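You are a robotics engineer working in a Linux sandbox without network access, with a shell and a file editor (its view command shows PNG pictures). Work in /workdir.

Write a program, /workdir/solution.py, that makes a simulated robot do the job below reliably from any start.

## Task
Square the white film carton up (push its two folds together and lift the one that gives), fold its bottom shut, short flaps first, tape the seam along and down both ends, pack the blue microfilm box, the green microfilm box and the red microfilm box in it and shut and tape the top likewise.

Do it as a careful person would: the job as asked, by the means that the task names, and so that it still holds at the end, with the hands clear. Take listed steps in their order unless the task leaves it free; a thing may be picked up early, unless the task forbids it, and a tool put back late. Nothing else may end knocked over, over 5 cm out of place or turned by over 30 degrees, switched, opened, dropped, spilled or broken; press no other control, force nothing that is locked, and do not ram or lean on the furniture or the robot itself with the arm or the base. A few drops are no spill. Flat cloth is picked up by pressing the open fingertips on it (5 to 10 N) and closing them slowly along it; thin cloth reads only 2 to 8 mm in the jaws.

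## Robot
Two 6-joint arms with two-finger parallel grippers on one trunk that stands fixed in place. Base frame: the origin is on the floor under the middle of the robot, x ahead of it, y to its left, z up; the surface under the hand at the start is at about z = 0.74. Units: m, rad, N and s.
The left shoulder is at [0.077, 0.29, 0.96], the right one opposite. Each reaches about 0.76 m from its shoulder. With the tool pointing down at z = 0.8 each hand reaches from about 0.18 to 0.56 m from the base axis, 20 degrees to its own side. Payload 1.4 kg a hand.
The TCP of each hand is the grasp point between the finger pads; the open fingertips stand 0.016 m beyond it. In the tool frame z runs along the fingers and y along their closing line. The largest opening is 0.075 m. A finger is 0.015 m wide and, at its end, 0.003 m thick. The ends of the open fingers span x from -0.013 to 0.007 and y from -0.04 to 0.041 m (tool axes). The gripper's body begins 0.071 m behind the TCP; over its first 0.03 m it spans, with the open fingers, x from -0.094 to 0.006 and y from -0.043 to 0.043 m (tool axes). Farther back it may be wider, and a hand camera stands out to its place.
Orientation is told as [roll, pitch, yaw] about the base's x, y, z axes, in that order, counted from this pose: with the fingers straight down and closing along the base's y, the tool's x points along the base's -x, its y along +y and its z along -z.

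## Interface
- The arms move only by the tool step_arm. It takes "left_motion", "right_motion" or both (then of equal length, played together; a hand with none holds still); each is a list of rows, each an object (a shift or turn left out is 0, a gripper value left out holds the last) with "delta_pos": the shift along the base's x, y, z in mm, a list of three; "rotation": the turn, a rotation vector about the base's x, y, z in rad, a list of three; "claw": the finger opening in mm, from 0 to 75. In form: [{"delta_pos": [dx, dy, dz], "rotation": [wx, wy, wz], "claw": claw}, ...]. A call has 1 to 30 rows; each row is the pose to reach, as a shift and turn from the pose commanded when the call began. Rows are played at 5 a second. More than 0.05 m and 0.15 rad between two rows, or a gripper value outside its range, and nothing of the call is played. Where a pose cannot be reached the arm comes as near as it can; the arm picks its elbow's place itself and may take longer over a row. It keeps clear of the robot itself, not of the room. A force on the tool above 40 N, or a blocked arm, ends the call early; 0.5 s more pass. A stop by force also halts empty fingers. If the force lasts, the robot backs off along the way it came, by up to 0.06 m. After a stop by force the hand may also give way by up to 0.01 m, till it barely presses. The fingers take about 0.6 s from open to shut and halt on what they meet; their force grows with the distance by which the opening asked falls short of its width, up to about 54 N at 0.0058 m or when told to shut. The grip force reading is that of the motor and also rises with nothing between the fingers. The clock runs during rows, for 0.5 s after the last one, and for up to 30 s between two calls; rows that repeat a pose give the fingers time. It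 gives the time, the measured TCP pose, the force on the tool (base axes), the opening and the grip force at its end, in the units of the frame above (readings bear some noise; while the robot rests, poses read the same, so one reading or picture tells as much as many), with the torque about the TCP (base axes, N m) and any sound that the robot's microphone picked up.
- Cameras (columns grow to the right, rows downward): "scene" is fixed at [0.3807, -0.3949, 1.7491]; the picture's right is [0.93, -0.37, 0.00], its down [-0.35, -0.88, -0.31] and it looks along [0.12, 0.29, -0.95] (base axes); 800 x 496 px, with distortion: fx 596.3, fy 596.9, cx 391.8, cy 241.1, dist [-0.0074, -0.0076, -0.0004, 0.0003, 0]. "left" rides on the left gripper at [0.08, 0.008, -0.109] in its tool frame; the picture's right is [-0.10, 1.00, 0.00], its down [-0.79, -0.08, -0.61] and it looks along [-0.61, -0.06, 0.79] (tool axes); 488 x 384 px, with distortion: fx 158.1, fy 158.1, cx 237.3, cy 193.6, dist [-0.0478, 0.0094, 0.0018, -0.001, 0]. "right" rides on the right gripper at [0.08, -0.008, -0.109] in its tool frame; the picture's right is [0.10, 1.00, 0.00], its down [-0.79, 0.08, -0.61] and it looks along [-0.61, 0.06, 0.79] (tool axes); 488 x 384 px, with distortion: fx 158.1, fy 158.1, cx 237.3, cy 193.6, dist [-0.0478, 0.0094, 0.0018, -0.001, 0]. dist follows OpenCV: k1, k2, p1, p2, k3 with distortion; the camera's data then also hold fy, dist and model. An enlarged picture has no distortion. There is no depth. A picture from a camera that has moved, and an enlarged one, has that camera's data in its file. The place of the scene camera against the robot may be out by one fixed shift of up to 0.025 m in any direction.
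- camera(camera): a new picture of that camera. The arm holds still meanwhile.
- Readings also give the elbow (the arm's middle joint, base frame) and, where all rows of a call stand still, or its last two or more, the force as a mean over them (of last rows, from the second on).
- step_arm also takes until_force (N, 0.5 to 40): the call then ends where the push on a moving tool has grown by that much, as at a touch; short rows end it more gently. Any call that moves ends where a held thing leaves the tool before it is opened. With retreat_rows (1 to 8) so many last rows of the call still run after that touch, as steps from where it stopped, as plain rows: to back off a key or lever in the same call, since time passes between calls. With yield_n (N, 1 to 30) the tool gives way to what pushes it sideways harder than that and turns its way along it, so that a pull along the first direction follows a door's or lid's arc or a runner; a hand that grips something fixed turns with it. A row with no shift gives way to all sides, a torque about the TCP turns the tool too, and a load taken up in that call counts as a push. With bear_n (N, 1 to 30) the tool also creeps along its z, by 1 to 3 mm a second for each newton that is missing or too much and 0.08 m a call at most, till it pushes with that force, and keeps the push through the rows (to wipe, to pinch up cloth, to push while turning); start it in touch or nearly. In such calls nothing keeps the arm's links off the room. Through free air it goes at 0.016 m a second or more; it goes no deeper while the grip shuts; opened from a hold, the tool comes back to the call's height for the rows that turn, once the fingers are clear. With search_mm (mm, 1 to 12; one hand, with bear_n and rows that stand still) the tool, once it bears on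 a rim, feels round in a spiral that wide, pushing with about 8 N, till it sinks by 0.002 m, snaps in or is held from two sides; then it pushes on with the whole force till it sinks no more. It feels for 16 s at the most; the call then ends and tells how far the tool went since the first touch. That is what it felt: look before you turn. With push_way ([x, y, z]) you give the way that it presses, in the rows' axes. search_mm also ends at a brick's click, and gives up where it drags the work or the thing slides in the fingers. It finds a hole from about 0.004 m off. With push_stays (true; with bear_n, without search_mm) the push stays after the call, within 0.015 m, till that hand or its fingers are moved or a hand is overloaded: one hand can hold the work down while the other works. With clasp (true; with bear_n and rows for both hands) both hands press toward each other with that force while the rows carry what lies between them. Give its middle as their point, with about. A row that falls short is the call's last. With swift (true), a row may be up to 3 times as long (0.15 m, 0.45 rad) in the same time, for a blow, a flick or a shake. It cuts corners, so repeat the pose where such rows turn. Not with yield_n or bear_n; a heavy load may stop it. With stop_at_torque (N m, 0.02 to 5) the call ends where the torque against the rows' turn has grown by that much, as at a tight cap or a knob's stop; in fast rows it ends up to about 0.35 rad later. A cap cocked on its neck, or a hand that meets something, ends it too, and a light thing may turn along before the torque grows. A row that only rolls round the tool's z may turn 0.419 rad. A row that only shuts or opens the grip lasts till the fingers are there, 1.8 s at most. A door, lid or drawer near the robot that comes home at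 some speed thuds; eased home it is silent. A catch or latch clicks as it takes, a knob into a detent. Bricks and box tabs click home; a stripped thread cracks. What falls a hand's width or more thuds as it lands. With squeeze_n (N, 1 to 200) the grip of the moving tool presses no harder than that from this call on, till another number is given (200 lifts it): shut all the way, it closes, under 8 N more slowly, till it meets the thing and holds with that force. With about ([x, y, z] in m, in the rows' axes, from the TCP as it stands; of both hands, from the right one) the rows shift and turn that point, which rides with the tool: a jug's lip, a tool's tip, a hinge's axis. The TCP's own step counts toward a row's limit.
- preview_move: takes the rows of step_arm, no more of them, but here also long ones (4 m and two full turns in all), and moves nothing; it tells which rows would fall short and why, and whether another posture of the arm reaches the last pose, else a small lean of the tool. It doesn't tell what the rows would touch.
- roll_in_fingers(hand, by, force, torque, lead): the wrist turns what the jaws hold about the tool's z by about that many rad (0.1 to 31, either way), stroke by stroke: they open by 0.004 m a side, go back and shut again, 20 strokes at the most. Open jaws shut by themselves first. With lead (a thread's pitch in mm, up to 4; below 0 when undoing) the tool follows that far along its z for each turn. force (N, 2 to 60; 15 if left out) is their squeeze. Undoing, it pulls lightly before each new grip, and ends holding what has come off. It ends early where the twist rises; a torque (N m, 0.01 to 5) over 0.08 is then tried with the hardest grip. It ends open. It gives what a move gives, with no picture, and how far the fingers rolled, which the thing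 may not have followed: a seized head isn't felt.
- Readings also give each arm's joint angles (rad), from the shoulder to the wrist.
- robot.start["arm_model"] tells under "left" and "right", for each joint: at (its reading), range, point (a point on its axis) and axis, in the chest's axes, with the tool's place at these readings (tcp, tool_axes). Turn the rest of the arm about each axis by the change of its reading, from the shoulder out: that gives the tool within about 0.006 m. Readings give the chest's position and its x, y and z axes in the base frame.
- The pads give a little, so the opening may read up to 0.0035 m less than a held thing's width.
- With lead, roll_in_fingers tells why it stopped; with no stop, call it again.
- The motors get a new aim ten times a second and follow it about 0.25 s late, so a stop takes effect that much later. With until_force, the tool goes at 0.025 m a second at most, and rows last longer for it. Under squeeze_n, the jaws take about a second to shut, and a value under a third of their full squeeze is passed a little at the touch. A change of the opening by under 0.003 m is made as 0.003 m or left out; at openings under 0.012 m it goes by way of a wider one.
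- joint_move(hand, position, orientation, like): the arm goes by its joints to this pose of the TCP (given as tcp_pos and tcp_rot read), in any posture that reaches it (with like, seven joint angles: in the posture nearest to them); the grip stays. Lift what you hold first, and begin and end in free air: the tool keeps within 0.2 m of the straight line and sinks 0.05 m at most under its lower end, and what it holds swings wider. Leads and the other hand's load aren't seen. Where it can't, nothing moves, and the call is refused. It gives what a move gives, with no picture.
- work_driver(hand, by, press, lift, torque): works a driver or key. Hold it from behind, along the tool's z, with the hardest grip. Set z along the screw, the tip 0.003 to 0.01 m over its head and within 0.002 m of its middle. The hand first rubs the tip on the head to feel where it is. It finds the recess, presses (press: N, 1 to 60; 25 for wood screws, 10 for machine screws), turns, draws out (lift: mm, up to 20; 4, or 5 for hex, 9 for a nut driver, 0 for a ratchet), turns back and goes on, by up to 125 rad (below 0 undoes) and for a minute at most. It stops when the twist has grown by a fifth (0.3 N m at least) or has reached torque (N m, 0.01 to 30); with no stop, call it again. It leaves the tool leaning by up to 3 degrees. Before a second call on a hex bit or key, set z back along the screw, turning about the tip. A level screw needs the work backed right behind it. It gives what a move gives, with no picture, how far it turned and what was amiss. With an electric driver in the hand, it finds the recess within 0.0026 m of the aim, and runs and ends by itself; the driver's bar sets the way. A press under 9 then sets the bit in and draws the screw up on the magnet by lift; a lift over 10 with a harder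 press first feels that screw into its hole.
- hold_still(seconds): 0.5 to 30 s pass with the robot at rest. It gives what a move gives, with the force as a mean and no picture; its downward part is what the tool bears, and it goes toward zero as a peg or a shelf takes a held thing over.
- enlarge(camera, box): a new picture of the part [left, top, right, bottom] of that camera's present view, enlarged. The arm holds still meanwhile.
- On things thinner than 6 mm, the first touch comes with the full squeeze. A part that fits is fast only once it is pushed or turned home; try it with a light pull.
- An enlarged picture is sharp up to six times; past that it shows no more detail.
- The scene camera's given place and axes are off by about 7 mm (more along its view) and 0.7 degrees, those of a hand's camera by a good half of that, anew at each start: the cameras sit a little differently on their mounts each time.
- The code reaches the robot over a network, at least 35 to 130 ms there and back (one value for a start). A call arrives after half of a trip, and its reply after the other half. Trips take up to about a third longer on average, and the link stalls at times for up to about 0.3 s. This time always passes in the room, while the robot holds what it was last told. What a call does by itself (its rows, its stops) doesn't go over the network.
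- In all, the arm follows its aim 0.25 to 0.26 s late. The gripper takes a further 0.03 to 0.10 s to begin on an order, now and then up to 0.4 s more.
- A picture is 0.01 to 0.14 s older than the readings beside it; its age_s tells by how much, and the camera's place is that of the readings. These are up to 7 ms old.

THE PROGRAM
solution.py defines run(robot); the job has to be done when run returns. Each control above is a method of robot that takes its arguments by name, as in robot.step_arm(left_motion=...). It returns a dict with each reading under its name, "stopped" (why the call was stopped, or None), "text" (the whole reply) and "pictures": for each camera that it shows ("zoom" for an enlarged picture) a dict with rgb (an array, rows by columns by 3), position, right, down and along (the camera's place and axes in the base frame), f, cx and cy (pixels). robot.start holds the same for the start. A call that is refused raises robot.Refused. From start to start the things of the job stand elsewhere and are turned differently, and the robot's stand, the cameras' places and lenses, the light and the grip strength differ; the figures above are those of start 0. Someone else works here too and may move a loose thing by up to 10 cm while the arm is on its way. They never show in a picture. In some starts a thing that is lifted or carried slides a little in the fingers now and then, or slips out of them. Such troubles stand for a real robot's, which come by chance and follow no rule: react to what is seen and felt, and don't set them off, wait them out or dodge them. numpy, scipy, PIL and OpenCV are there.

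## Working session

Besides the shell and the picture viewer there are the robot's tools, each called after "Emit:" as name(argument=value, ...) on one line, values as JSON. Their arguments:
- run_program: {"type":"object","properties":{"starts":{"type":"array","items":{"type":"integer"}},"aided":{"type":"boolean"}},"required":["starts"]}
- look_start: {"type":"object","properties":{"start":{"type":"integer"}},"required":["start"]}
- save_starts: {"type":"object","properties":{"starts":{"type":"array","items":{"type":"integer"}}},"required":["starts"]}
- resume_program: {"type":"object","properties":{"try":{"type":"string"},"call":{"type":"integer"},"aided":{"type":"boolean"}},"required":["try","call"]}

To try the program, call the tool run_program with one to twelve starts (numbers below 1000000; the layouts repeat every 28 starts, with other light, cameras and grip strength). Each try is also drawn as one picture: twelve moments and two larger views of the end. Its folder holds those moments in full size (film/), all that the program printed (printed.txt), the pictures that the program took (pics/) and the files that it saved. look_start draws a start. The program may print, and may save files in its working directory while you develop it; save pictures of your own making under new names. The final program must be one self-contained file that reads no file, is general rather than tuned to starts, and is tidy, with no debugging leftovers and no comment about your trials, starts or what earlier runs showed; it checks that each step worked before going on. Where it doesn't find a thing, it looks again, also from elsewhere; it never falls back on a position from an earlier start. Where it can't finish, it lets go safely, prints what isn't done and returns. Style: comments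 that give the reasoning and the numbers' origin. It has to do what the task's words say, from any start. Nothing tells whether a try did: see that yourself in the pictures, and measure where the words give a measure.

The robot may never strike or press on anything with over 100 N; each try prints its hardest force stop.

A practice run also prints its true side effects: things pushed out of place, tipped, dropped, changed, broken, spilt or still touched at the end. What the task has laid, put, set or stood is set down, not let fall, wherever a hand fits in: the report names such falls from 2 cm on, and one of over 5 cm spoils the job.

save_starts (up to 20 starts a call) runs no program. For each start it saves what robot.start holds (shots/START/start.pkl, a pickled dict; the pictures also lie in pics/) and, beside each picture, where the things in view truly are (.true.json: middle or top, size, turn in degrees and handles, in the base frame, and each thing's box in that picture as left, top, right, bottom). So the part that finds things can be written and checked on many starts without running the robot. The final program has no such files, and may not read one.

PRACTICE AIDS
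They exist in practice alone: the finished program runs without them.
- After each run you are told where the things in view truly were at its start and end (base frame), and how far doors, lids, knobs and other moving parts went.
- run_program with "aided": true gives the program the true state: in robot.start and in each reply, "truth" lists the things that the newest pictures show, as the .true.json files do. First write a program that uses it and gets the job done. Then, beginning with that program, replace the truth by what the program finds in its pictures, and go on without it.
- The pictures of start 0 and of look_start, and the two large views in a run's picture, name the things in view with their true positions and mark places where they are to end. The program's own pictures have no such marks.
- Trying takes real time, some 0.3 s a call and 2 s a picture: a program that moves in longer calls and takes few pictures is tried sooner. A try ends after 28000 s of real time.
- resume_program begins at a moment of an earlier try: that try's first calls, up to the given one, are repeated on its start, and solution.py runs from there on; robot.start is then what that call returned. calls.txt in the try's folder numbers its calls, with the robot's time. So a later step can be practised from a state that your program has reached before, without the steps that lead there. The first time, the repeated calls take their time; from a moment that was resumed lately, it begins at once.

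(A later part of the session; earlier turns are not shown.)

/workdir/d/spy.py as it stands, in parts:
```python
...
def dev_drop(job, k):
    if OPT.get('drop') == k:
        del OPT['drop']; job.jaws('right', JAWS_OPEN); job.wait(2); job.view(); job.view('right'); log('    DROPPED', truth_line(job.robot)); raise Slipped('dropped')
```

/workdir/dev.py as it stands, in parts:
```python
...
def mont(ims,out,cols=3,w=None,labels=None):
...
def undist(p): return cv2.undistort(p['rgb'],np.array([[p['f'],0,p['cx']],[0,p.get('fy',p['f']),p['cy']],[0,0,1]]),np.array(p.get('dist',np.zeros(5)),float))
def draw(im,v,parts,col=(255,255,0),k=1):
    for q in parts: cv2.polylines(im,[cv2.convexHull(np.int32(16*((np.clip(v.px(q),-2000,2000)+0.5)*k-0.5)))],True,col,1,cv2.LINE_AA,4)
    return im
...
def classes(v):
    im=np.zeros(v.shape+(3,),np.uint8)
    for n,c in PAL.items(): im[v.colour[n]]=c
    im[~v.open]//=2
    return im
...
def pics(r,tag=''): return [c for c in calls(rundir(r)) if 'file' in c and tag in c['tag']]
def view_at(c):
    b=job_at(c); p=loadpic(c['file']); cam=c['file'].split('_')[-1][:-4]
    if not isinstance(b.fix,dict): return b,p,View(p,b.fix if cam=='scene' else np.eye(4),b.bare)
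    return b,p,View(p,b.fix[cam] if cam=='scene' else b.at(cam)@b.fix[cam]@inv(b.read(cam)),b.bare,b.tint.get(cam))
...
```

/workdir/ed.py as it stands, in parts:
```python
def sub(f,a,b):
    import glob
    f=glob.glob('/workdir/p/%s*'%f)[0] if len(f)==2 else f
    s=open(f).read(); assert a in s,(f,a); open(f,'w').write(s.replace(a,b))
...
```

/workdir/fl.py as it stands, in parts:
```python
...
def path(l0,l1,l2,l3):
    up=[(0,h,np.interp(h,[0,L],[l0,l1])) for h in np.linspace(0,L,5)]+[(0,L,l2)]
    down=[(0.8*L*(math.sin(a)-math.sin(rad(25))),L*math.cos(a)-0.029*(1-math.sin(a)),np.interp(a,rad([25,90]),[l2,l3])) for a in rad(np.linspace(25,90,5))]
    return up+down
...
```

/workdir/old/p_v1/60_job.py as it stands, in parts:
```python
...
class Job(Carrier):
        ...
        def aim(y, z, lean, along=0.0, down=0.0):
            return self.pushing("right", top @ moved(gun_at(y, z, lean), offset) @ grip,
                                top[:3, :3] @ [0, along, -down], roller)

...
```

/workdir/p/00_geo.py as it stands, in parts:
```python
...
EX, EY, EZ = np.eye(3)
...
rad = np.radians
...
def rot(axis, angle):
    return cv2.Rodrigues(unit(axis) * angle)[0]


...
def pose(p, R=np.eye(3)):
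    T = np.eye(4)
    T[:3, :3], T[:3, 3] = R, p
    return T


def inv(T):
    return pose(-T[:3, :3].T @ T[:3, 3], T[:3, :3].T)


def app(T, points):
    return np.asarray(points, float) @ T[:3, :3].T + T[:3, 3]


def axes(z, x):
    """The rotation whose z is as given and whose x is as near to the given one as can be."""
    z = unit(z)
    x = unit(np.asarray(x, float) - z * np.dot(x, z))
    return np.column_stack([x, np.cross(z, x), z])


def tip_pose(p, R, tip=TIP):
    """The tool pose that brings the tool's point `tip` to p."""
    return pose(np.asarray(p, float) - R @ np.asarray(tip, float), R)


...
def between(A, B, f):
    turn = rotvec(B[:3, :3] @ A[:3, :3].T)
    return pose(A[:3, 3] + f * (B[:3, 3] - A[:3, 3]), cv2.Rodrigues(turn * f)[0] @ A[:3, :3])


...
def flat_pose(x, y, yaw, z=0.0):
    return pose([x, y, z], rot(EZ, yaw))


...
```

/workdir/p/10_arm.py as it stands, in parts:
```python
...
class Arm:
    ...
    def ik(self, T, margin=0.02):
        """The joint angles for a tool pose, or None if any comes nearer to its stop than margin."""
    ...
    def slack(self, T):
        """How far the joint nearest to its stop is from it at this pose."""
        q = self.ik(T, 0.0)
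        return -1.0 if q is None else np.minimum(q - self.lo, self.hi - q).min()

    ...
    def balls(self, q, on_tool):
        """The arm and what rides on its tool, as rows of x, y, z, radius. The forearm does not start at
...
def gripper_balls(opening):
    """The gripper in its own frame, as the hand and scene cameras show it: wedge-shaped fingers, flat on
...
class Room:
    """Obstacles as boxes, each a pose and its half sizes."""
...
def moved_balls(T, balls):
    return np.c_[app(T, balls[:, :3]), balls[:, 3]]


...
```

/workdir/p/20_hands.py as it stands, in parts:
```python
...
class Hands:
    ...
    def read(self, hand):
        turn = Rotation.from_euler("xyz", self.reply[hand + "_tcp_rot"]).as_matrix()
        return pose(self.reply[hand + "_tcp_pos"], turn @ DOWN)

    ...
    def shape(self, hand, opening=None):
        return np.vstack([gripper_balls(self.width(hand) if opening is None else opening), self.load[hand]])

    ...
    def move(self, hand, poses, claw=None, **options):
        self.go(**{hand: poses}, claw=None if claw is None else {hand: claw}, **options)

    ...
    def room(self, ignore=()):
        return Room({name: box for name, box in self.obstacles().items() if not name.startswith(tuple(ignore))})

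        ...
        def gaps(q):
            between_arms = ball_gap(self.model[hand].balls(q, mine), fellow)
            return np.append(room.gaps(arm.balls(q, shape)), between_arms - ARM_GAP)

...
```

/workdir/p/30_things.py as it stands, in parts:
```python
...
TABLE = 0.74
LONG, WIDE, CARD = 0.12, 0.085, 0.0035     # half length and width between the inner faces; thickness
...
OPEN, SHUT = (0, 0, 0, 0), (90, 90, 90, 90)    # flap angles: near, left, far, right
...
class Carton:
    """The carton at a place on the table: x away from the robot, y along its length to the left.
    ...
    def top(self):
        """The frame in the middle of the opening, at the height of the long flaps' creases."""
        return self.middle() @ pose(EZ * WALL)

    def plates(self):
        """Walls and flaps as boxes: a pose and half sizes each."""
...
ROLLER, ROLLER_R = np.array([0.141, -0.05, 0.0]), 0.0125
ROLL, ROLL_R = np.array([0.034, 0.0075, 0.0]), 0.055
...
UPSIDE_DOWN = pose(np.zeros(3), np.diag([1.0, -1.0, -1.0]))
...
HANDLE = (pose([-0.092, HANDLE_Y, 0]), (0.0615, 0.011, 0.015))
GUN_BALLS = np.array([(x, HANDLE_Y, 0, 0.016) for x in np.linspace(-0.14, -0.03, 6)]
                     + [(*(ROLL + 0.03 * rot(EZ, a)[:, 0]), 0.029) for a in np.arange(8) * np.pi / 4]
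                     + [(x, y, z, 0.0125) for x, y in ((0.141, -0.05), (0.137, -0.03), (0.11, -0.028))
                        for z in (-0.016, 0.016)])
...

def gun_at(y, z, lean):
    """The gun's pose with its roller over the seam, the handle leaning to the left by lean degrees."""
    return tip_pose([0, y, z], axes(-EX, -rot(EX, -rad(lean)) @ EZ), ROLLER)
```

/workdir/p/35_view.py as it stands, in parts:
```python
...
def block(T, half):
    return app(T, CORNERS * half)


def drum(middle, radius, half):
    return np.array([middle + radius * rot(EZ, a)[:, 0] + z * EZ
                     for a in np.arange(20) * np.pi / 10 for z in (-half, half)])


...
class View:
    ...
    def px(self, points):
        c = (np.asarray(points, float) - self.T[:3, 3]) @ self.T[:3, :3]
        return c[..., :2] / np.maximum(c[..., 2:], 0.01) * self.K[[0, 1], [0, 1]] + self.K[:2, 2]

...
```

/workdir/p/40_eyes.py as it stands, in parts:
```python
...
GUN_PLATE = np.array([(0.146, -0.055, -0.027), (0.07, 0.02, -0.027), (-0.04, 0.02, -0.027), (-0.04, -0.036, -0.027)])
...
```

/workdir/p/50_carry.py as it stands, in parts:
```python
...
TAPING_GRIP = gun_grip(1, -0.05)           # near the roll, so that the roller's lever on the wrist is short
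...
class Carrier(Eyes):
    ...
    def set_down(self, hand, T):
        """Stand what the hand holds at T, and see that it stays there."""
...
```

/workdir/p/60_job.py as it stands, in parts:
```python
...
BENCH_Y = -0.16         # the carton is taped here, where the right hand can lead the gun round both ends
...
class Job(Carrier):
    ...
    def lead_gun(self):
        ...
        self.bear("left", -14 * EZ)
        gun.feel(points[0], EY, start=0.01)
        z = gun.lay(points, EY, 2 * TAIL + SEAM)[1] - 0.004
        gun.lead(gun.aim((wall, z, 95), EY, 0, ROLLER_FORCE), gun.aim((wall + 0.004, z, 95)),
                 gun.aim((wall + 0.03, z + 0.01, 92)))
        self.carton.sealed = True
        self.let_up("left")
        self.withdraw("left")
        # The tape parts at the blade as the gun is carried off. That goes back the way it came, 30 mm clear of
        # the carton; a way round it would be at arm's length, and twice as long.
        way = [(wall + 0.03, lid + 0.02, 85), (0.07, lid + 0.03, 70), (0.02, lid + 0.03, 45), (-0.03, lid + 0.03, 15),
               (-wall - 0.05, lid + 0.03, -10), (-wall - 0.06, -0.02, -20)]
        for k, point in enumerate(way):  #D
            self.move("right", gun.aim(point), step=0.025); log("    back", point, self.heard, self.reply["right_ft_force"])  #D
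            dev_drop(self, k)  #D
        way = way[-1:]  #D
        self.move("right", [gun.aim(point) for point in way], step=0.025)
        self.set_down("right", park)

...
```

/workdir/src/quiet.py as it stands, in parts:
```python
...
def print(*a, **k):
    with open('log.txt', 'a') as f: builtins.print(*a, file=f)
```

```bash
cd /workdir && ls runs/113_start164/pics | tail -20; tail -30 runs/113_start164/log.txt; cat d/run.py; cat p/10_arm.py | sed -n 1,179p
```

```text
465_scene.json
465_scene.png
466_scene.json
466_scene.png
468_right.json
468_right.png
470_right.json
470_right.png
472_right.json
472_right.png
474_right.json
474_right.png
475_scene.json
475_scene.png
476_scene.json
476_scene.png
477_left.json
477_left.png
478_right.json
478_right.png
      roller [  1. 135. -27.] [ 4. -8. -5.]  
      659.5 heard: rip
      roller [  1. 135. -35.] [ 4. -9. -5.] rip 
      roller [  1. 165. -31.] [  4. -11.  -5.]  
    back (0.166, 0.036000000000000004, 85)  [6.2, 9.9, -6.1]
      674.7 heard: snap
    back (0.07, 0.046, 70) snap [-1.5, -1.5, -3.0]
    back (0.02, 0.046, 45)  [2.1, 4.3, -4.3]
    back (-0.03, 0.046, 15)  [3.2, 1.5, -4.1]
      679.7 heard: rip, snap
    DROPPED C [0.357, -0.168, 0.884] yaw -91.0 tilt 90 bab=90 frb=90 leb=91 lew=88 rib=92 | b [0.297, 0.341, 0.789] -91 | g [0.381, 0.337, 0.789] -92 | r [0.465, 0.333, 0.789] -92 | G [0.45, -0.117, 0.993] 47 TILT 90
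    TROUBLE taping the bottom dropped
    landed 0.0 [-1.0, 0.9, 1.4]
      side 1.0 [ 0.4 -1. ] [ 0.431 -0.62   0.334]
    set gun [ 0.359 -0.668  0.534] False
    carton [ 0.451 -0.157  0.022] 90.0 True 0.82 0.0
    carton [ 0.451 -0.157  0.022] 90.0 True 0.82 0.0
    covered 0.9130434782608695
    C [0.357, -0.168, 0.884] yaw -91.0 tilt 90 bab=90 frb=90 leb=91 lew=88 rib=92 | b [0.297, 0.341, 0.789] -91 | g [0.381, 0.337, 0.789] -92 | r [0.465, 0.333, 0.789] -92 | G [0.45, -0.117, 0.993] 47 TILT 90
== 7 laying the tape gun aside t=716 cpu=4
    TROUBLE laying the tape gun aside the tape gun is not to be seen
    carton [ 0.451 -0.157  0.022] 90.0 True 0.82 0.0
    TROUBLE laying the tape gun aside the tape gun is not to be seen
    carton [ 0.451 -0.157  0.022] 90.0 True 0.82 0.0
    TROUBLE laying the tape gun aside the tape gun is not to be seen
    carton [ 0.451 -0.157  0.022] 90.0 True 0.82 0.0
    TROUBLE laying the tape gun aside the tape gun is not to be seen
    carton [ 0.451 -0.157  0.022] 90.0 True 0.82 0.0
    TROUBLE laying the tape gun aside the tape gun is not to be seen
    C [0.357, -0.168, 0.884] yaw -91.0 tilt 90 bab=90 frb=90 leb=91 lew=88 rib=92 | b [0.297, 0.341, 0.789] -91 | g [0.381, 0.337, 0.789] -92 | r [0.465, 0.333, 0.789] -92 | G [0.45, -0.117, 0.993] 47 TILT 90
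def truth_line(robot):
    T = robot.truth; o = ''
    if 'carton' in T:
        t = T['carton']; o += 'C %s yaw %s tilt %s' % (t['centre'], t['yaw'], t['tilt'])
        o += ''.join(' %s=%.0f' % (n.split()[1][:2] + n.split()[2][0], t['now']) for n, t in sorted(T.items()) if 'now' in t and abs(t['now']) > 2.5 and n not in ('carton back wall', 'carton right wall'))
    for n, t in T.items():
        if 'box' in n or 'gun' in n: o += ' | %s %s %.0f%s' % (n[0] if 'box' in n else 'G', t['centre'], t['yaw'], ' TILT %s' % t['tilt'] if t['tilt'] else '')
    return o
def run(robot):
    first = 0
    resumed = robot.start['time_s'] > 1
    if resumed:
        rec = pickle.loads(zlib.decompress(base64.b64decode(RESUME[min(RESUME, key=lambda t: abs(t - robot.start['time_s']))]))); first = rec['step']
        robot.start = {**rec['start'], **robot.start, 'pictures': rec['start']['pictures']}
    robot = Spy(robot); job = Job(robot); robot.job = job
    start = {k: v for k, v in robot.start.items() if k not in ('pictures', 'text', 'truth')}
    start['pictures'] = {'scene': {'position': robot.start['pictures']['scene']['position']}}
    if resumed: restore(job, rec['snapshot'])
    first = OPT.get('first', first)
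    exec(OPT.get('pre', ''))
    f = open('steps.pkl', 'wb')
    for k, (name, step) in enumerate(job.steps()):
        if k < first or k > OPT.get('until', 99): continue
        pickle.dump(dict(step=k, name=name, t=robot.t, snapshot=job.snapshot(), start=start), f); f.flush()
        robot.tag = name; log('== %d %s t=%.0f cpu=%.0f' % (k, name, robot.t, _time.process_time()))
        try:
            ok = job.attempt(name, step) if OPT.get('retry') else (step(), True)[1]
        except Exception:
            log(traceback.format_exc()); ok = False; builtins.print('FAIL', k, name, traceback.format_exc().splitlines()[-1])
        log('   ', truth_line(robot))
        if not ok:
            for c in ('scene', 'left', 'right'): robot.camera(camera=c)
            break
    else:
        k = OPT.get('until', 98) + 1
        pickle.dump(dict(step=k, name='next', t=robot.t, snapshot=job.snapshot(), start=start), f); f.flush()
        builtins.print('ok t=%.0f' % robot.t)
# ---------------------------------------------------------------- the arms

JOINTS = [0, 1, 3, 4, 5, 6]                # of the seven readings the third is a fixed dummy
STIFFNESS = np.array([300, 350, 350, 17, 13.5, 11.5])     # N m / rad: joint torque over lag, as read


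class Arm:
    """Kinematics from robot.start: a yaw joint, three parallel pitch joints, a wrist yaw and a roll."""

    def __init__(self, start, hand):
        model = start["arm_model"][hand]
        chest = pose(start["chest position"], np.array(start["chest axes"]).T)
        self.at = np.array(model["at"])[JOINTS]
        self.axis = np.array([unit(chest[:3, :3] @ model["axis"][i]) for i in JOINTS])
        self.point = app(chest, np.array(model["point"])[JOINTS])
        self.lo, self.hi = np.array(model["range"])[JOINTS].T
        tool = np.array(model["tool_axes"])
        self.tool = chest @ pose(model["tcp"], axes(tool[2], tool[0]))
        # The last two axes meet in the wrist point, which is fixed in the tool and lies in the arm's plane.
        self.point[4] += self.axis[4] * np.dot(self.point[5] - self.point[4], self.axis[4])
        self.wrist = app(inv(self.tool), self.point[4])
        self.heading = math.atan2(*(self.point[3] - self.point[0])[1::-1])
        plane = (self.point - self.point[0]) @ rot(EZ, self.heading)
        self.shoulder = plane[1, [0, 2]]
        links = np.diff(plane[1:5, [0, 2]], axis=0)
        self.length, self.slope = np.hypot(*links.T), np.arctan2(links[:, 1], links[:, 0])
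        self.sense = -np.sign(self.axis[1:4] @ rot(EZ, self.heading)[:, 1])

    def chain(self, q):
        """The tool's pose, and the joints' places and axes."""
        T, points, directions = np.eye(4), [], []
        for axis, point, turn in zip(self.axis, self.point, q - self.at):
            points.append(T[:3, :3] @ point + T[:3, 3])
            directions.append(T[:3, :3] @ axis)
            R = cv2.Rodrigues(axis * turn)[0]
            T = T @ pose(point - R @ point, R)
        return T @ self.tool, np.array(points), np.array(directions)

    def fk(self, q):
        return self.chain(q)[0]

    def ik(self, T, margin=0.02):
        """The joint angles for a tool pose, or None if any comes nearer to its stop than margin."""
        wrist = app(T, self.wrist) - self.point[0]
        heading = math.atan2(wrist[1], wrist[0])
        along = T[:3, 2] @ rot(EZ, heading)
        pitch = math.atan2(along[2], along[0])
        r = math.hypot(wrist[0], wrist[1]) - self.shoulder[0] - self.length[2] * math.cos(pitch)
        h = wrist[2] - self.shoulder[1] - self.length[2] * math.sin(pitch)
        a, b = self.length[:2]
        cosine = (r * r + h * h - a * a - b * b) / (2 * a * b)
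        if abs(cosine) > 0.985:            # a straight elbow has no stiffness along the arm to plan on
            return None
        bend = math.acos(cosine)
        upper = math.atan2(h, r) + math.atan2(b * math.sin(bend), a + b * cosine)
        change = wrap(np.array([upper, upper - bend, pitch]) - self.slope)
        q = self.at.copy()
        q[0] += wrap(heading - self.heading) * np.sign(self.axis[0, 2])
        q[1:4] += self.sense * wrap(np.diff(change, prepend=0.0))
        if np.any(q[:4] < self.lo[:4] + margin) or np.any(q[:4] > self.hi[:4] - margin):
            return None
        # What is left of the orientation is a turn about the fifth axis and then one about the sixth.
        rest = self.tool[:3, :3] @ self.fk(q)[:3, :3].T @ T[:3, :3] @ self.tool[:3, :3].T
        five, six = self.axis[4:]
        turn = math.atan2(np.dot(np.cross(six, rest @ six), five), np.dot(six, rest @ six))
        rest = rot(five, -turn) @ rest
        q[4] += turn
        q[5] = wrap(q[5] + math.atan2(np.dot(np.cross(five, rest @ five), six), np.dot(five, rest @ five)))
        return q if np.all(q > self.lo + margin) and np.all(q < self.hi - margin) else None

    def slack(self, T):
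        """How far the joint nearest to its stop is from it at this pose."""
        q = self.ik(T, 0.0)
        return -1.0 if q is None else np.minimum(q - self.lo, self.hi - q).min()

    def against(self, T, loads):
        """The pose to ask for so that the tool comes to rest at T under these loads, each a point of the
        tool and the force on it. The joints give like springs, so this also sets the force of a push."""
        q = self.ik(T, -1.0)
        if q is None:
            raise Failed("a pose is out of reach")
        _, points, directions = self.chain(q)
        torque = sum((np.cross(app(T, at) - points, force) * directions).sum(1) for at, force in loads)
        return self.fk(q - torque / STIFFNESS)

    def balls(self, q, on_tool):
        """The arm and what rides on its tool, as rows of x, y, z, radius. The forearm does not start at
        the elbow's axis but from a housing 0.06 m out from it; the fifth joint's motor stands out, too."""
        T, joint, directions = self.chain(q)
        line = joint[3] - joint[2]
        corner = joint[2] + 0.057 * line - 0.23 * self.sense[1] * np.cross(line, directions[2])
        motor = unit(np.cross(directions[3], joint[4] - joint[3])) * self.sense[2]
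        links = [np.c_[np.linspace(a, b, n), np.full(n, radius)] for a, b, n, radius in (
            (joint[4], joint[4] + 0.07 * motor, 3, 0.033), (joint[3], joint[4], 3, 0.04),
            (corner, joint[3], 8, 0.04), (joint[1], joint[2], 7, 0.045))]
        return np.vstack([moved_balls(T, on_tool)] + links)


def gripper_balls(opening):
    """The gripper in its own frame, as the hand and scene cameras show it: wedge-shaped fingers, flat on
    the +x side and slanted on the other, then the rail, the motor, the wrist and the camera on its stalk."""
    balls = []
    for z in (0.016, 0.006, -0.005, -0.018, -0.032, -0.046, -0.06):
        slant = np.interp(-z, [-0.016, 0.03, 0.06], [-0.006, -0.045, -0.095])
        thick = np.interp(-z, [-0.016, 0.009, 0.065], [0.003, 0.007, 0.026])
        for x in np.linspace(slant, 0.007, int((0.007 - slant) / 0.022) + 2):
            balls += [(x, s * (opening / 2 + t), z, 0.0) for s in (-1, 1) for t in (0.0, thick)]
    balls += [(x, y, -0.081, 0.012) for x in np.linspace(-0.085, -0.005, 5) for y in np.linspace(-0.033, 0.033, 4)]
    balls += [(-0.044, 0, z, 0.032) for z in (-0.11, -0.135, -0.167)]
    balls += [(x, 0, -0.122, 0.01) for x in (0.0, 0.02, 0.04, 0.06)] + [(0.087, 0, -0.12, 0.02)]
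    return np.array(balls)


class Room:
    """Obstacles as boxes, each a pose and its half sizes."""

    def __init__(self, boxes):
        self.names = list(boxes)
        self.R = np.array([T[:3, :3] for T, _ in boxes.values()])
        self.middle = np.array([T[:3, 3] for T, _ in boxes.values()])
        self.half = np.array([half for _, half in boxes.values()], float)

    def gaps(self, balls):
        """How far each box is from the nearest ball."""
        d = np.abs((balls[None, :, :3] - self.middle[:, None]) @ self.R) - self.half[:, None]
        return (np.linalg.norm(np.maximum(d, 0), axis=2) + np.minimum(d.max(2), 0) - balls[:, 3]).min(1)


def moved_balls(T, balls):
    return np.c_[app(T, balls[:, :3]), balls[:, 3]]


def thinned(balls):
    """All the true balls, but only every third of the mere points that outline the fingers."""
    return np.vstack([balls[balls[:, 3] > 0], balls[balls[:, 3] == 0][::3]])


def ball_gap(a, b):
    return (np.linalg.norm(a[:, None, :3] - b[None, :, :3], axis=2) - a[:, 3:] - b[:, 3]).min()


def find_way(start, goal, free, lo, hi):
    """Joint angles leading from start to goal through free postures: straight if that is free, else by
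    two trees grown toward each other (RRT-connect), and then with its corners cut."""
    def clear(a, b):
        n = int(np.abs(b - a).max() / 0.04) + 1
        order = sorted(range(1, n + 1), key=lambda i: -(i & -i))      # coarse to fine, to fail early
        return all(free(a + (b - a) * i / n) for i in order)

    def grow(tree, target):
        i = int(np.argmin(np.linalg.norm(np.array([path[-1] for path in tree]) - target, axis=1)))
        step = target - tree[i][-1]
        q = tree[i][-1] + step * min(1.0, 0.35 / max(np.abs(step).max(), 1e-9))
        if not clear(tree[i][-1], q):
            return None
        tree.append(tree[i] + [q])
        return q

    if clear(start, goal):
        return [start, goal]
    dice = np.random.default_rng(0)
    trees = [[start]], [[goal]]
    for k in range(1500):
        one, other = trees[k % 2], trees[1 - k % 2]
        around = start + (goal - start) * dice.random()
        q = grow(one, np.clip(around + dice.normal(0, 0.4 + k / 600, 6), lo, hi))
        met = q
        while met is not None:
            met = grow(other, q)
            if met is not None and np.allclose(met, q):
                way = trees[0][-1] + trees[1][-1][-2::-1]
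                for _ in range(40):
                    i, j = sorted(dice.integers(0, len(way), 2))
                    if j > i + 1 and clear(way[i], way[j]):
                        way = way[:i + 1] + way[j:]
                return way
    return None
```

View /workdir/runs/113_start164/film.png

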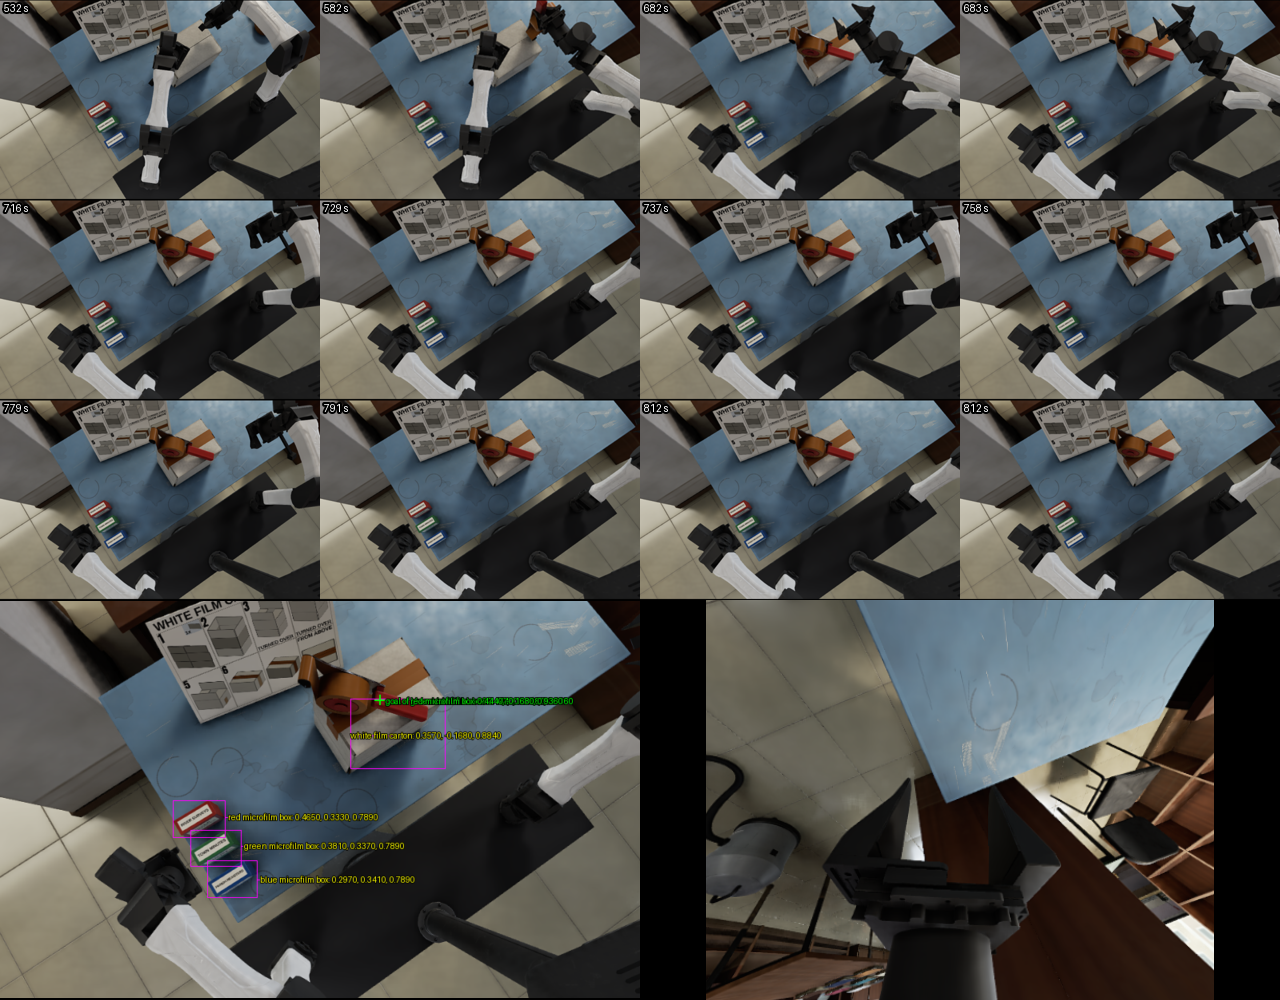

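```bash
cd /workdir && cat > t29.py <<'E'
exec(open('dev.py').read())
wall, lid = LONG + CARD + ROLLER_R, CARD + ROLLER_R
for way in ([(wall+0.03,-0.04,92),(wall + 0.03, lid + 0.025, 88), (0, lid + 0.025, 88), (-wall, lid + 0.025, 88), (-wall-0.1, lid + 0.025, 88),(-wall - 0.2, lid + 0.025, 88),(-wall - 0.3, lid + 0.025, 88)],):
 for lower in (OPEN,SHUT):
  for x,a in ((0.45,5),(0.45,0),(0.49,5),(0.49,1),(0.42,0),(0.42,10)):
    c=Carton(flat_pose(x,BENCH_Y,rad(a),TABLE),True,lower=lower,upper=SHUT); top=c.top(); room=Room(c.plates())
    out=[]
    for p,q in zip(way,way[1:]):
        Ts=[between(top@gun_at(*p)@TAPING_GRIP,top@gun_at(*q)@TAPING_GRIP,f) for f in (0.25,0.5,0.75,1)]
        R2=Room({"stand": (pose([0, 0, TABLE - 0.05]), (0.2, 0.7, 0.05)),"shoulders": (pose([0, 0, 0.8]), (0.165, 0.7, 0.045))})
        Q=[A['right'].ik(T,-1) for T in Ts]
        out.append('%3d/%3d/%3d'%(np.degrees(min(A['right'].slack(T) for T in Ts)),1e3*min(room.gaps(np.vstack([moved_balls(T@inv(TAPING_GRIP),GUN_BALLS),moved_balls(T,gripper_balls(0.022))])).min() for T in Ts),1e3*min([R2.gaps(A['right'].balls(q,gripper_balls(0.022))[:-7]).min() for q in Q if q is not None]+[9])))
    print(lower[0],x,a,*out)
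print(np.degrees(A['right'].lo),np.degrees(A['right'].hi))
E
python3 t29.py; cat p/00_geo.py | sed -n 1,123p
```

```text
0 0.45 5  23/ 29/ 84  25/ 25/150  24/ 25/150  21/ 32/148  17/ 32/148  17/ 34/149
0 0.45 0  21/ 29/103  22/ 25/158  25/ 25/153  21/ 32/149  15/ 32/146  15/ 34/145
0 0.49 5  27/ 29/106  29/ 25/165  26/ 25/165  23/ 32/164  22/ 32/164  22/ 34/166
0 0.49 1  25/ 29/124  27/ 25/174  27/ 25/169  23/ 32/164  22/ 32/162  21/ 34/161
0 0.42 0  18/ 29/ 86  20/ 25/148  23/ 25/144  17/ 32/141   9/ 32/139   9/ 34/139
0 0.42 10  22/ 29/ 65  24/ 25/138  22/ 25/140  15/ 32/141  12/ 32/141  14/ 34/144
90 0.45 5  23/ 29/ 30  18/ 25/ 78   2/ 25/ 77 -57/ 32/ 75 -57/ 32/ 74 -57/ 34/ 79
90 0.45 0  21/ 29/ 57  21/ 25/ 90   4/ 25/ 82 -57/ 32/ 75 -57/ 32/ 73 -57/ 34/9000
90 0.49 5  27/ 29/ 62  21/ 25/101   7/ 25/100 -57/ 32/ 99 -57/ 32/ 99 -57/ 34/102
90 0.49 1  21/ 29/ 74  24/ 25/113   8/ 25/105   0/ 32/ 99 -57/ 32/ 95 -57/ 34/ 95
90 0.42 0  18/ 29/ 34  19/ 25/ 74   1/ 25/ 68 -57/ 32/ 64 -57/ 32/9000 -57/ 34/9000
90 0.42 10  22/ 29/-14  12/ 25/ 57 -57/ 25/ 60 -57/ 32/ 62 -57/ 32/9000 -57/ 34/ 76
[-148.  -88.    2.  -88.    2. -118.] [173. 118. 175.  88. 178. 118.]
"""Square up a flat carton, shut and tape its bottom, pack three boxes in it, and shut and tape its top.

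The order of work:
 1. Measure the errors of the cameras and of the joints' readings, and find the things.
 2. Move the tape gun and the boxes out of the way, and square the carton up as it lies.
 3. Stand it bottom up, fold the bottom shut (short flaps first) and tape it: end wall, seam, end wall.
 4. Turn it over by way of its side, and stand the blue, the green and the red box in it.
 5. Shut and tape the top likewise, and put the gun back.

The arms are soft and their force readings are coarse. So a force is set by aiming beyond the contact, as
far as the joints' stiffness asks, and a contact is told by the tool staying behind its aim. Each step is
checked by sight, feel or ear; after a mishap the robot lets go, looks again and goes on from what is there.

Poses are 4 x 4 matrices in the base frame; lengths are in m and forces in N. Angles are in rad, except
those of flaps and of a hand's lean, which are in degrees.
"""

import math
import re
from contextlib import suppress
from dataclasses import dataclass, replace
import cv2
import numpy as np
from scipy.optimize import least_squares
from scipy.spatial.transform import Rotation

EX, EY, EZ = np.eye(3)
DOWN = np.diag([-1.0, 1.0, -1.0])          # tool axes at roll = pitch = yaw = 0
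HANDS = ("left", "right")
SIDE = {"left": 1.0, "right": -1.0}        # sign of y on each hand's own side
OTHER = {"left": "right", "right": "left"}
TIP = np.array([0.0, 0.0, 0.016])          # fingertips in the tool frame
rad = np.radians


class Failed(Exception):
    """A step that did not work."""


class Slipped(Failed):
    """A thing has slid in the fingers, or out of them."""


# ---------------------------------------------------------------- geometry

def unit(v):
    v = np.asarray(v, float)
    return v / np.linalg.norm(v)


def rot(axis, angle):
    return cv2.Rodrigues(unit(axis) * angle)[0]


def rotvec(R):
    return Rotation.from_matrix(R).as_rotvec()


def pose(p, R=np.eye(3)):
    T = np.eye(4)
    T[:3, :3], T[:3, 3] = R, p
    return T


def inv(T):
    return pose(-T[:3, :3].T @ T[:3, 3], T[:3, :3].T)


def app(T, points):
    return np.asarray(points, float) @ T[:3, :3].T + T[:3, 3]


def axes(z, x):
    """The rotation whose z is as given and whose x is as near to the given one as can be."""
    z = unit(z)
    x = unit(np.asarray(x, float) - z * np.dot(x, z))
    return np.column_stack([x, np.cross(z, x), z])


def tip_pose(p, R, tip=TIP):
    """The tool pose that brings the tool's point `tip` to p."""
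    return pose(np.asarray(p, float) - R @ np.asarray(tip, float), R)


def moved(T, shift):
    return pose(T[:3, 3] + shift, T[:3, :3])


def raised(T, height):
    return moved(T, EZ * height)


def backed(T, distance):
    return moved(T, -T[:3, 2] * distance)


def between(A, B, f):
    turn = rotvec(B[:3, :3] @ A[:3, :3].T)
    return pose(A[:3, 3] + f * (B[:3, 3] - A[:3, 3]), cv2.Rodrigues(turn * f)[0] @ A[:3, :3])


def apart(A, B):
    """Distance and angle between two poses."""
    cosine = (np.trace(A[:3, :3].T @ B[:3, :3]) - 1) / 2
    return np.linalg.norm(A[:3, 3] - B[:3, 3]), math.acos(min(1.0, max(-1.0, cosine)))


def close_to(A, B, distance, degrees):
    return np.less(apart(A, B), (distance, rad(degrees))).all()


def wrap(angle, period=2 * np.pi):
    return (angle + period / 2) % period - period / 2


def flat_pose(x, y, yaw, z=0.0):
    return pose([x, y, z], rot(EZ, yaw))


def yaw_of(T):
    return math.atan2(T[1, 0], T[0, 0])
```

```bash
cd /workdir && cat > t29.py <<'E'
exec(open('dev.py').read())
wall, lid = LONG + CARD + ROLLER_R, CARD + ROLLER_R
def G(y,z,lean,roll): return gun_at(y,z,lean)@pose([0,0,0],rot(EX,-rad(roll)))@TAPING_GRIP
for way in ([(wall+0.03,-0.04,92,0),(wall + 0.03, lid + 0.025, 88,0), (-wall - 0.22, lid + 0.025, 88,r)] for r in (20,30,45,60)):
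 print(way[-1])
 for lower in (OPEN,SHUT):
  for x,a in ((0.45,5),(0.45,0),(0.49,5),(0.49,1),(0.42,0),(0.42,10)):
    c=Carton(flat_pose(x,BENCH_Y,rad(a),TABLE),True,lower=lower,upper=SHUT); top=c.top(); room=Room(c.plates())
    out=[]
    for p,q in zip(way,way[1:]):
        Ts=[between(top@G(*p),top@G(*q),f) for f in np.linspace(0.1,1,10)]
        R2=Room({"stand": (pose([0, 0, TABLE - 0.05]), (0.2, 0.7, 0.05)),"shoulders": (pose([0, 0, 0.8]), (0.165, 0.7, 0.045))})
        Q=[A['right'].ik(T,-1) for T in Ts]
        out.append('%3d/%3d/%3d'%(np.degrees(min(A['right'].slack(T) for T in Ts)),1e3*min(room.gaps(np.vstack([moved_balls(T@inv(TAPING_GRIP),GUN_BALLS),moved_balls(T,gripper_balls(0.022))])).min() for T in Ts),1e3*min([R2.gaps(A['right'].balls(q,gripper_balls(0.022))[:-7]).min() for q in Q if q is not None]+[9])))
    print(lower[0],x,a,*out,Ts[-1][:3,2],Ts[-1][:3,3])
E
python3 t29.py
```

```text
(-0.356, 0.041, 88, 20)
0 0.45 5  23/ 29/ 72  26/ 23/161 [ 0.935  0.094 -0.342] [ 0.466 -0.325  1.02 ]
0 0.45 0  21/ 29/ 93  23/ 23/172 [ 0.94   0.012 -0.342] [ 0.452 -0.326  1.02 ]
0 0.49 5  26/ 29/ 96  28/ 23/174 [ 0.935  0.094 -0.342] [ 0.506 -0.325  1.02 ]
0 0.49 1  25/ 29/115  27/ 23/186 [ 0.939  0.028 -0.342] [ 0.495 -0.326  1.02 ]
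0 0.42 0  18/ 29/ 75  20/ 23/162 [ 0.94   0.012 -0.342] [ 0.422 -0.326  1.02 ]
0 0.42 10  22/ 29/ 51  23/ 23/147 [ 0.923  0.175 -0.342] [ 0.451 -0.323  1.02 ]
90 0.45 5  23/ 29/ 26  18/ 23/ 87 [ 0.935  0.094 -0.342] [ 0.466 -0.325  0.938]
90 0.45 0  21/ 29/ 51  17/ 23/103 [ 0.94   0.012 -0.342] [ 0.452 -0.326  0.938]
90 0.49 5  26/ 29/ 57  27/ 23/108 [ 0.935  0.094 -0.342] [ 0.506 -0.325  0.938]
90 0.49 1 -57/ 29/ 78  26/ 23/124 [ 0.939  0.028 -0.342] [ 0.495 -0.326  0.938]
90 0.42 0  18/ 29/ 30  10/ 23/ 88 [ 0.94   0.012 -0.342] [ 0.422 -0.326  0.938]
90 0.42 10  22/ 29/-26  13/ 23/ 68 [ 0.923  0.175 -0.342] [ 0.451 -0.323  0.938]
(-0.356, 0.041, 88, 30)
0 0.45 5  23/ 29/ 72  26/ 23/166 [ 0.861  0.093 -0.5  ] [ 0.463 -0.326  1.02 ]
0 0.45 0  21/ 29/ 93  23/ 23/177 [ 0.866  0.017 -0.5  ] [ 0.448 -0.326  1.02 ]
0 0.49 5  26/ 29/ 96  27/ 23/179 [ 0.861  0.093 -0.5  ] [ 0.503 -0.326  1.02 ]
0 0.49 1  25/ 29/115  27/ 23/191 [ 0.866  0.033 -0.5  ] [ 0.491 -0.326  1.02 ]
0 0.42 0  18/ 29/ 75  20/ 23/168 [ 0.866  0.017 -0.5  ] [ 0.418 -0.326  1.02 ]
0 0.42 10  22/ 29/ 51  23/ 23/150 [ 0.85   0.168 -0.5  ] [ 0.447 -0.324  1.02 ]
90 0.45 5  23/ 29/ 26  24/ 23/ 91 [ 0.861  0.093 -0.5  ] [ 0.463 -0.326  0.938]
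90 0.45 0  21/ 29/ 51  23/ 23/108 [ 0.866  0.017 -0.5  ] [ 0.448 -0.326  0.938]
90 0.49 5  26/ 29/ 57  27/ 23/112 [ 0.861  0.093 -0.5  ] [ 0.503 -0.326  0.938]
90 0.49 1 -57/ 29/ 78  27/ 23/128 [ 0.866  0.033 -0.5  ] [ 0.491 -0.326  0.938]
90 0.42 0  18/ 29/ 30  18/ 23/ 93 [ 0.866  0.017 -0.5  ] [ 0.418 -0.326  0.938]
90 0.42 10  22/ 29/-26  18/ 23/ 71 [ 0.85   0.168 -0.5  ] [ 0.447 -0.324  0.938]
(-0.356, 0.041, 88, 45)
0 0.45 5  23/ 29/ 72  26/ 23/173 [ 0.702  0.086 -0.707] [ 0.458 -0.326  1.021]
0 0.45 0  21/ 29/ 93  23/ 23/185 [ 0.707  0.025 -0.707] [ 0.444 -0.326  1.021]
0 0.49 5  26/ 29/ 96  26/ 23/186 [ 0.702  0.086 -0.707] [ 0.498 -0.326  1.021]
0 0.49 1  25/ 29/115  28/ 23/198 [ 0.707  0.037 -0.707] [ 0.487 -0.326  1.021]
0 0.42 0  18/ 29/ 75  20/ 23/173 [ 0.707  0.025 -0.707] [ 0.414 -0.326  1.021]
0 0.42 10  22/ 29/ 51  21/ 23/154 [ 0.692  0.147 -0.707] [ 0.443 -0.325  1.021]
90 0.45 5  23/ 29/ 26  26/ 23/ 99 [ 0.702  0.086 -0.707] [ 0.458 -0.326  0.939]
90 0.45 0  21/ 29/ 51  23/ 23/115 [ 0.707  0.025 -0.707] [ 0.444 -0.326  0.939]
90 0.49 5  26/ 29/ 57  26/ 23/118 [ 0.702  0.086 -0.707] [ 0.498 -0.326  0.939]
90 0.49 1 -57/ 29/ 78  28/ 23/133 [ 0.707  0.037 -0.707] [ 0.487 -0.326  0.939]
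90 0.42 0  18/ 29/ 30  20/ 23/102 [ 0.707  0.025 -0.707] [ 0.414 -0.326  0.939]
90 0.42 10  22/ 29/-26  21/ 23/ 76 [ 0.692  0.147 -0.707] [ 0.443 -0.325  0.939]
(-0.356, 0.041, 88, 60)
0 0.45 5  23/ 29/ 72  25/ 24/178 [ 0.495  0.074 -0.865] [ 0.454 -0.327  1.023]
0 0.45 0  21/ 29/ 93  24/ 24/192 [ 0.5    0.03  -0.865] [ 0.439 -0.326  1.023]
0 0.49 5  26/ 29/ 96  25/ 24/193 [ 0.495  0.074 -0.865] [ 0.494 -0.327  1.023]
0 0.49 1  25/ 29/115  28/ 24/205 [ 0.499  0.039 -0.865] [ 0.482 -0.326  1.023]
0 0.42 0  18/ 29/ 75  21/ 24/177 [ 0.5    0.03  -0.865] [ 0.409 -0.326  1.023]
0 0.42 10  22/ 29/ 51  19/ 24/159 [ 0.487  0.117 -0.865] [ 0.438 -0.326  1.023]
90 0.45 5  23/ 29/ 26  25/ 24/106 [ 0.495  0.074 -0.865] [ 0.454 -0.327  0.942]
90 0.45 0  21/ 29/ 51  24/ 24/122 [ 0.5    0.03  -0.865] [ 0.439 -0.326  0.942]
90 0.49 5  26/ 29/ 57  25/ 24/124 [ 0.495  0.074 -0.865] [ 0.494 -0.327  0.942]
90 0.49 1 -57/ 29/ 78  28/ 24/140 [ 0.499  0.039 -0.865] [ 0.482 -0.326  0.942]
90 0.42 0  18/ 29/ 30  21/ 24/108 [ 0.5    0.03  -0.865] [ 0.409 -0.326  0.942]
90 0.42 10  22/ 29/-26  19/ 24/ 80 [ 0.487  0.117 -0.865] [ 0.438 -0.326  0.942]
```

```bash
cd /workdir && python3 - <<'E'
from ed import *
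between('60',"        # The tape parts at the blade as the gun is carried off.","        self.set_down(\"right\", park)",
'''        # The tape parts at the blade as the gun is carried off. That goes straight back over the lid and rolls
        # toward lying flat; a way round the carton would be at arm's length, and twice as long.
        way = [(wall + 0.03, lid + 0.025, 88), (-wall - 0.22, lid + 0.05, 88, 60)]
        dev_drop(self, gun, way)  #D
        self.move("right", [gun.aim(point) for point in way], step=0.025)
''')
sub('30','''def gun_at(y, z, lean):
    """The gun's pose with its roller over the seam, the handle leaning to the left by lean degrees."""
    return tip_pose([0, y, z], axes(-EX, -rot(EX, -rad(lean)) @ EZ), ROLLER)''',
'''def gun_at(y, z, lean, roll=0):
    """The gun's pose with its roller over the seam, the handle leaning to the left by lean degrees."""
    return tip_pose([0, y, z], axes(-EX, -rot(EX, -rad(lean)) @ EZ) @ rot(EX, -rad(roll)), ROLLER)''')
E
grep -n "way = \[(wall" -B4 -A6 p/60_job.py; cat ed.py
cat > t30.py <<'E'
exec(open('dev.py').read())
ims=[]
for r in ('112','113'):
    P=pics(r)
    for c in P[-14:]:
        print(r,os.path.basename(c['file']),c['tag'],round(c['t']),c['truth']['red tape gun']['centre'],'red tape gun' in [t['name'] for t in c['reply']['truth']])
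E
python3 t30.py
```

```text
510-        self.let_up("left")
511-        self.withdraw("left")
512-        # The tape parts at the blade as the gun is carried off. That goes straight back over the lid and rolls
513-        # toward lying flat; a way round the carton would be at arm's length, and twice as long.
514:        way = [(wall + 0.03, lid + 0.025, 88), (-wall - 0.22, lid + 0.05, 88, 60)]
515-        dev_drop(self, gun, way)  #D
516-        self.move("right", [gun.aim(point) for point in way], step=0.025)
517-        self.set_down("right", park)
518-
519-    def pack(self):
520-        """Stand the boxes side by side across the carton. High up the arm only reaches with a leaning
def sub(f,a,b):
    import glob
    f=glob.glob('/workdir/p/%s*'%f)[0] if len(f)==2 else f
    s=open(f).read(); assert a in s,(f,a); open(f,'w').write(s.replace(a,b))
def between(f,a,b,new):
    import glob
    f=glob.glob('/workdir/p/%s*'%f)[0] if len(f)==2 else f
    s=open(f).read(); i=s.index(a); j=s.index(b,i) if b else len(s); open(f,'w').write(s[:i]+new+s[j:])
112 312_scene.png taping the bottom 600 [0.335, -0.681, 0.769] True
112 315_scene.png taping the bottom 609 [0.335, -0.681, 0.769] False
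112 333_scene.png taping the bottom 649 [0.335, -0.681, 0.769] True
112 335_right.png taping the bottom 654 [0.335, -0.681, 0.769] True
112 339_right.png taping the bottom 659 [0.333, -0.679, 0.769] True
112 341_right.png taping the bottom 661 [0.332, -0.681, 0.797] True
112 343_scene.png taping the bottom 666 [0.498, -0.444, 1.005] True
112 344_right.png taping the bottom 666 [0.498, -0.444, 1.005] True
112 345_right.png taping the bottom 666 [0.498, -0.444, 1.005] True
112 362_right.png taping the bottom 694 [0.49, -0.294, 1.122] True
112 404_right.png taping the bottom 763 [0.467, 0.119, 0.967] True
112 422_scene.png taping the bottom 797 [0.708, -0.591, 0.789] True
112 427_scene.png taping the bottom 803 [0.708, -0.591, 0.789] False
112 428_scene.png taping the bottom 803 [0.708, -0.591, 0.789] False
113 455_right.png laying the tape gun aside 786 [0.45, -0.117, 0.993] False
113 457_right.png laying the tape gun aside 788 [0.45, -0.117, 0.993] True
113 459_right.png laying the tape gun aside 791 [0.45, -0.117, 0.993] False
113 460_scene.png laying the tape gun aside 791 [0.45, -0.117, 0.993] False
113 465_scene.png laying the tape gun aside 800 [0.45, -0.117, 0.993] True
113 466_scene.png laying the tape gun aside 800 [0.45, -0.117, 0.993] True
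113 468_right.png laying the tape gun aside 804 [0.45, -0.117, 0.993] True
113 470_right.png laying the tape gun aside 806 [0.45, -0.117, 0.993] False
113 472_right.png laying the tape gun aside 809 [0.45, -0.117, 0.993] True
113 474_right.png laying the tape gun aside 812 [0.45, -0.117, 0.993] False
113 475_scene.png laying the tape gun aside 812 [0.45, -0.117, 0.993] False
113 476_scene.png laying the tape gun aside 812 [0.45, -0.117, 0.993] False
113 477_left.png laying the tape gun aside 812 [0.45, -0.117, 0.993] False
113 478_right.png laying the tape gun aside 812 [0.45, -0.117, 0.993] False
```

```bash
cd /workdir && cat > t30.py <<'E'
exec(open('dev.py').read())
RESTS={'flat':pose(EZ*0.029),'up':pose(EZ*0.029)@UPSIDE_DOWN,'A':pose(EZ*0.0496, rot(EY,-rad(21))@rot(EX,-rad(90))),'B':pose(EZ*0.046, rot(EY,-rad(6.7))@rot(EX,rad(90)))}
def true_gun(t):
    best=None
    for n,R in RESTS.items():
        T=flat_pose(*t['centre'][:2],rad(t['yaw']),t['centre'][2]-R[2,3])@R
        e=np.linalg.norm(app(T,(-0.0905,-0.017,0))-t['handles'][0])+abs(math.acos(T[2,2])-rad(t['tilt']))*0.05
        if best is None or e<best[0]: best=e,n,T
    return best
if __name__=='__main__':
  ims=[]
  for r,n in (('112','422'),('113','465'),('113','457'),('113','468')):
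    c=[c for c in pics(r) if os.path.basename(c['file']).startswith(n)][0]
    b,p,v=view_at(c); e,name,T=true_gun(c['truth']['red tape gun']); print(e,name,c['truth']['red tape gun'])
    u,w=np.clip(v.px(T[:3,3]),110,np.array(v.shape[::-1])-110).astype(int)
    for im in (undist(p),classes(v)):
        im=cv2.resize(im,None,fx=2,fy=2)
        draw(im,v,[app(T,drum(ROLL,ROLL_R,0.024)),app(T,block(*HANDLE)),app(T,GUN_PLATE)],k=2)
        ims.append(im[2*w-220:2*w+220,2*u-220:2*u+220])
  mont(ims,'a.jpg',4,w=360)
E
python3 t30.py
```

```text
0.003195304592727446 A {'name': 'red tape gun', 'centre': [0.708, -0.591, 0.789], 'size': [0.307, 0.125, 0.058], 'yaw': 169.0, 'tilt': 90, 'foot_top_z': [0.676, 0.903], 'handles': [[0.8, -0.609, 0.772]]}
0.002865379659935603 A {'name': 'red tape gun', 'centre': [0.45, -0.117, 0.993], 'size': [0.307, 0.125, 0.058], 'yaw': 47.0, 'tilt': 90, 'foot_top_z': [0.88, 1.106], 'handles': [[0.386, -0.185, 0.976]]}
0.002865379659935603 A {'name': 'red tape gun', 'centre': [0.45, -0.117, 0.993], 'size': [0.307, 0.125, 0.058], 'yaw': 47.0, 'tilt': 90, 'foot_top_z': [0.88, 1.106], 'handles': [[0.386, -0.185, 0.976]]}
0.002865379659935603 A {'name': 'red tape gun', 'centre': [0.45, -0.117, 0.993], 'size': [0.307, 0.125, 0.058], 'yaw': 47.0, 'tilt': 90, 'foot_top_z': [0.88, 1.106], 'handles': [[0.386, -0.185, 0.976]]}
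```

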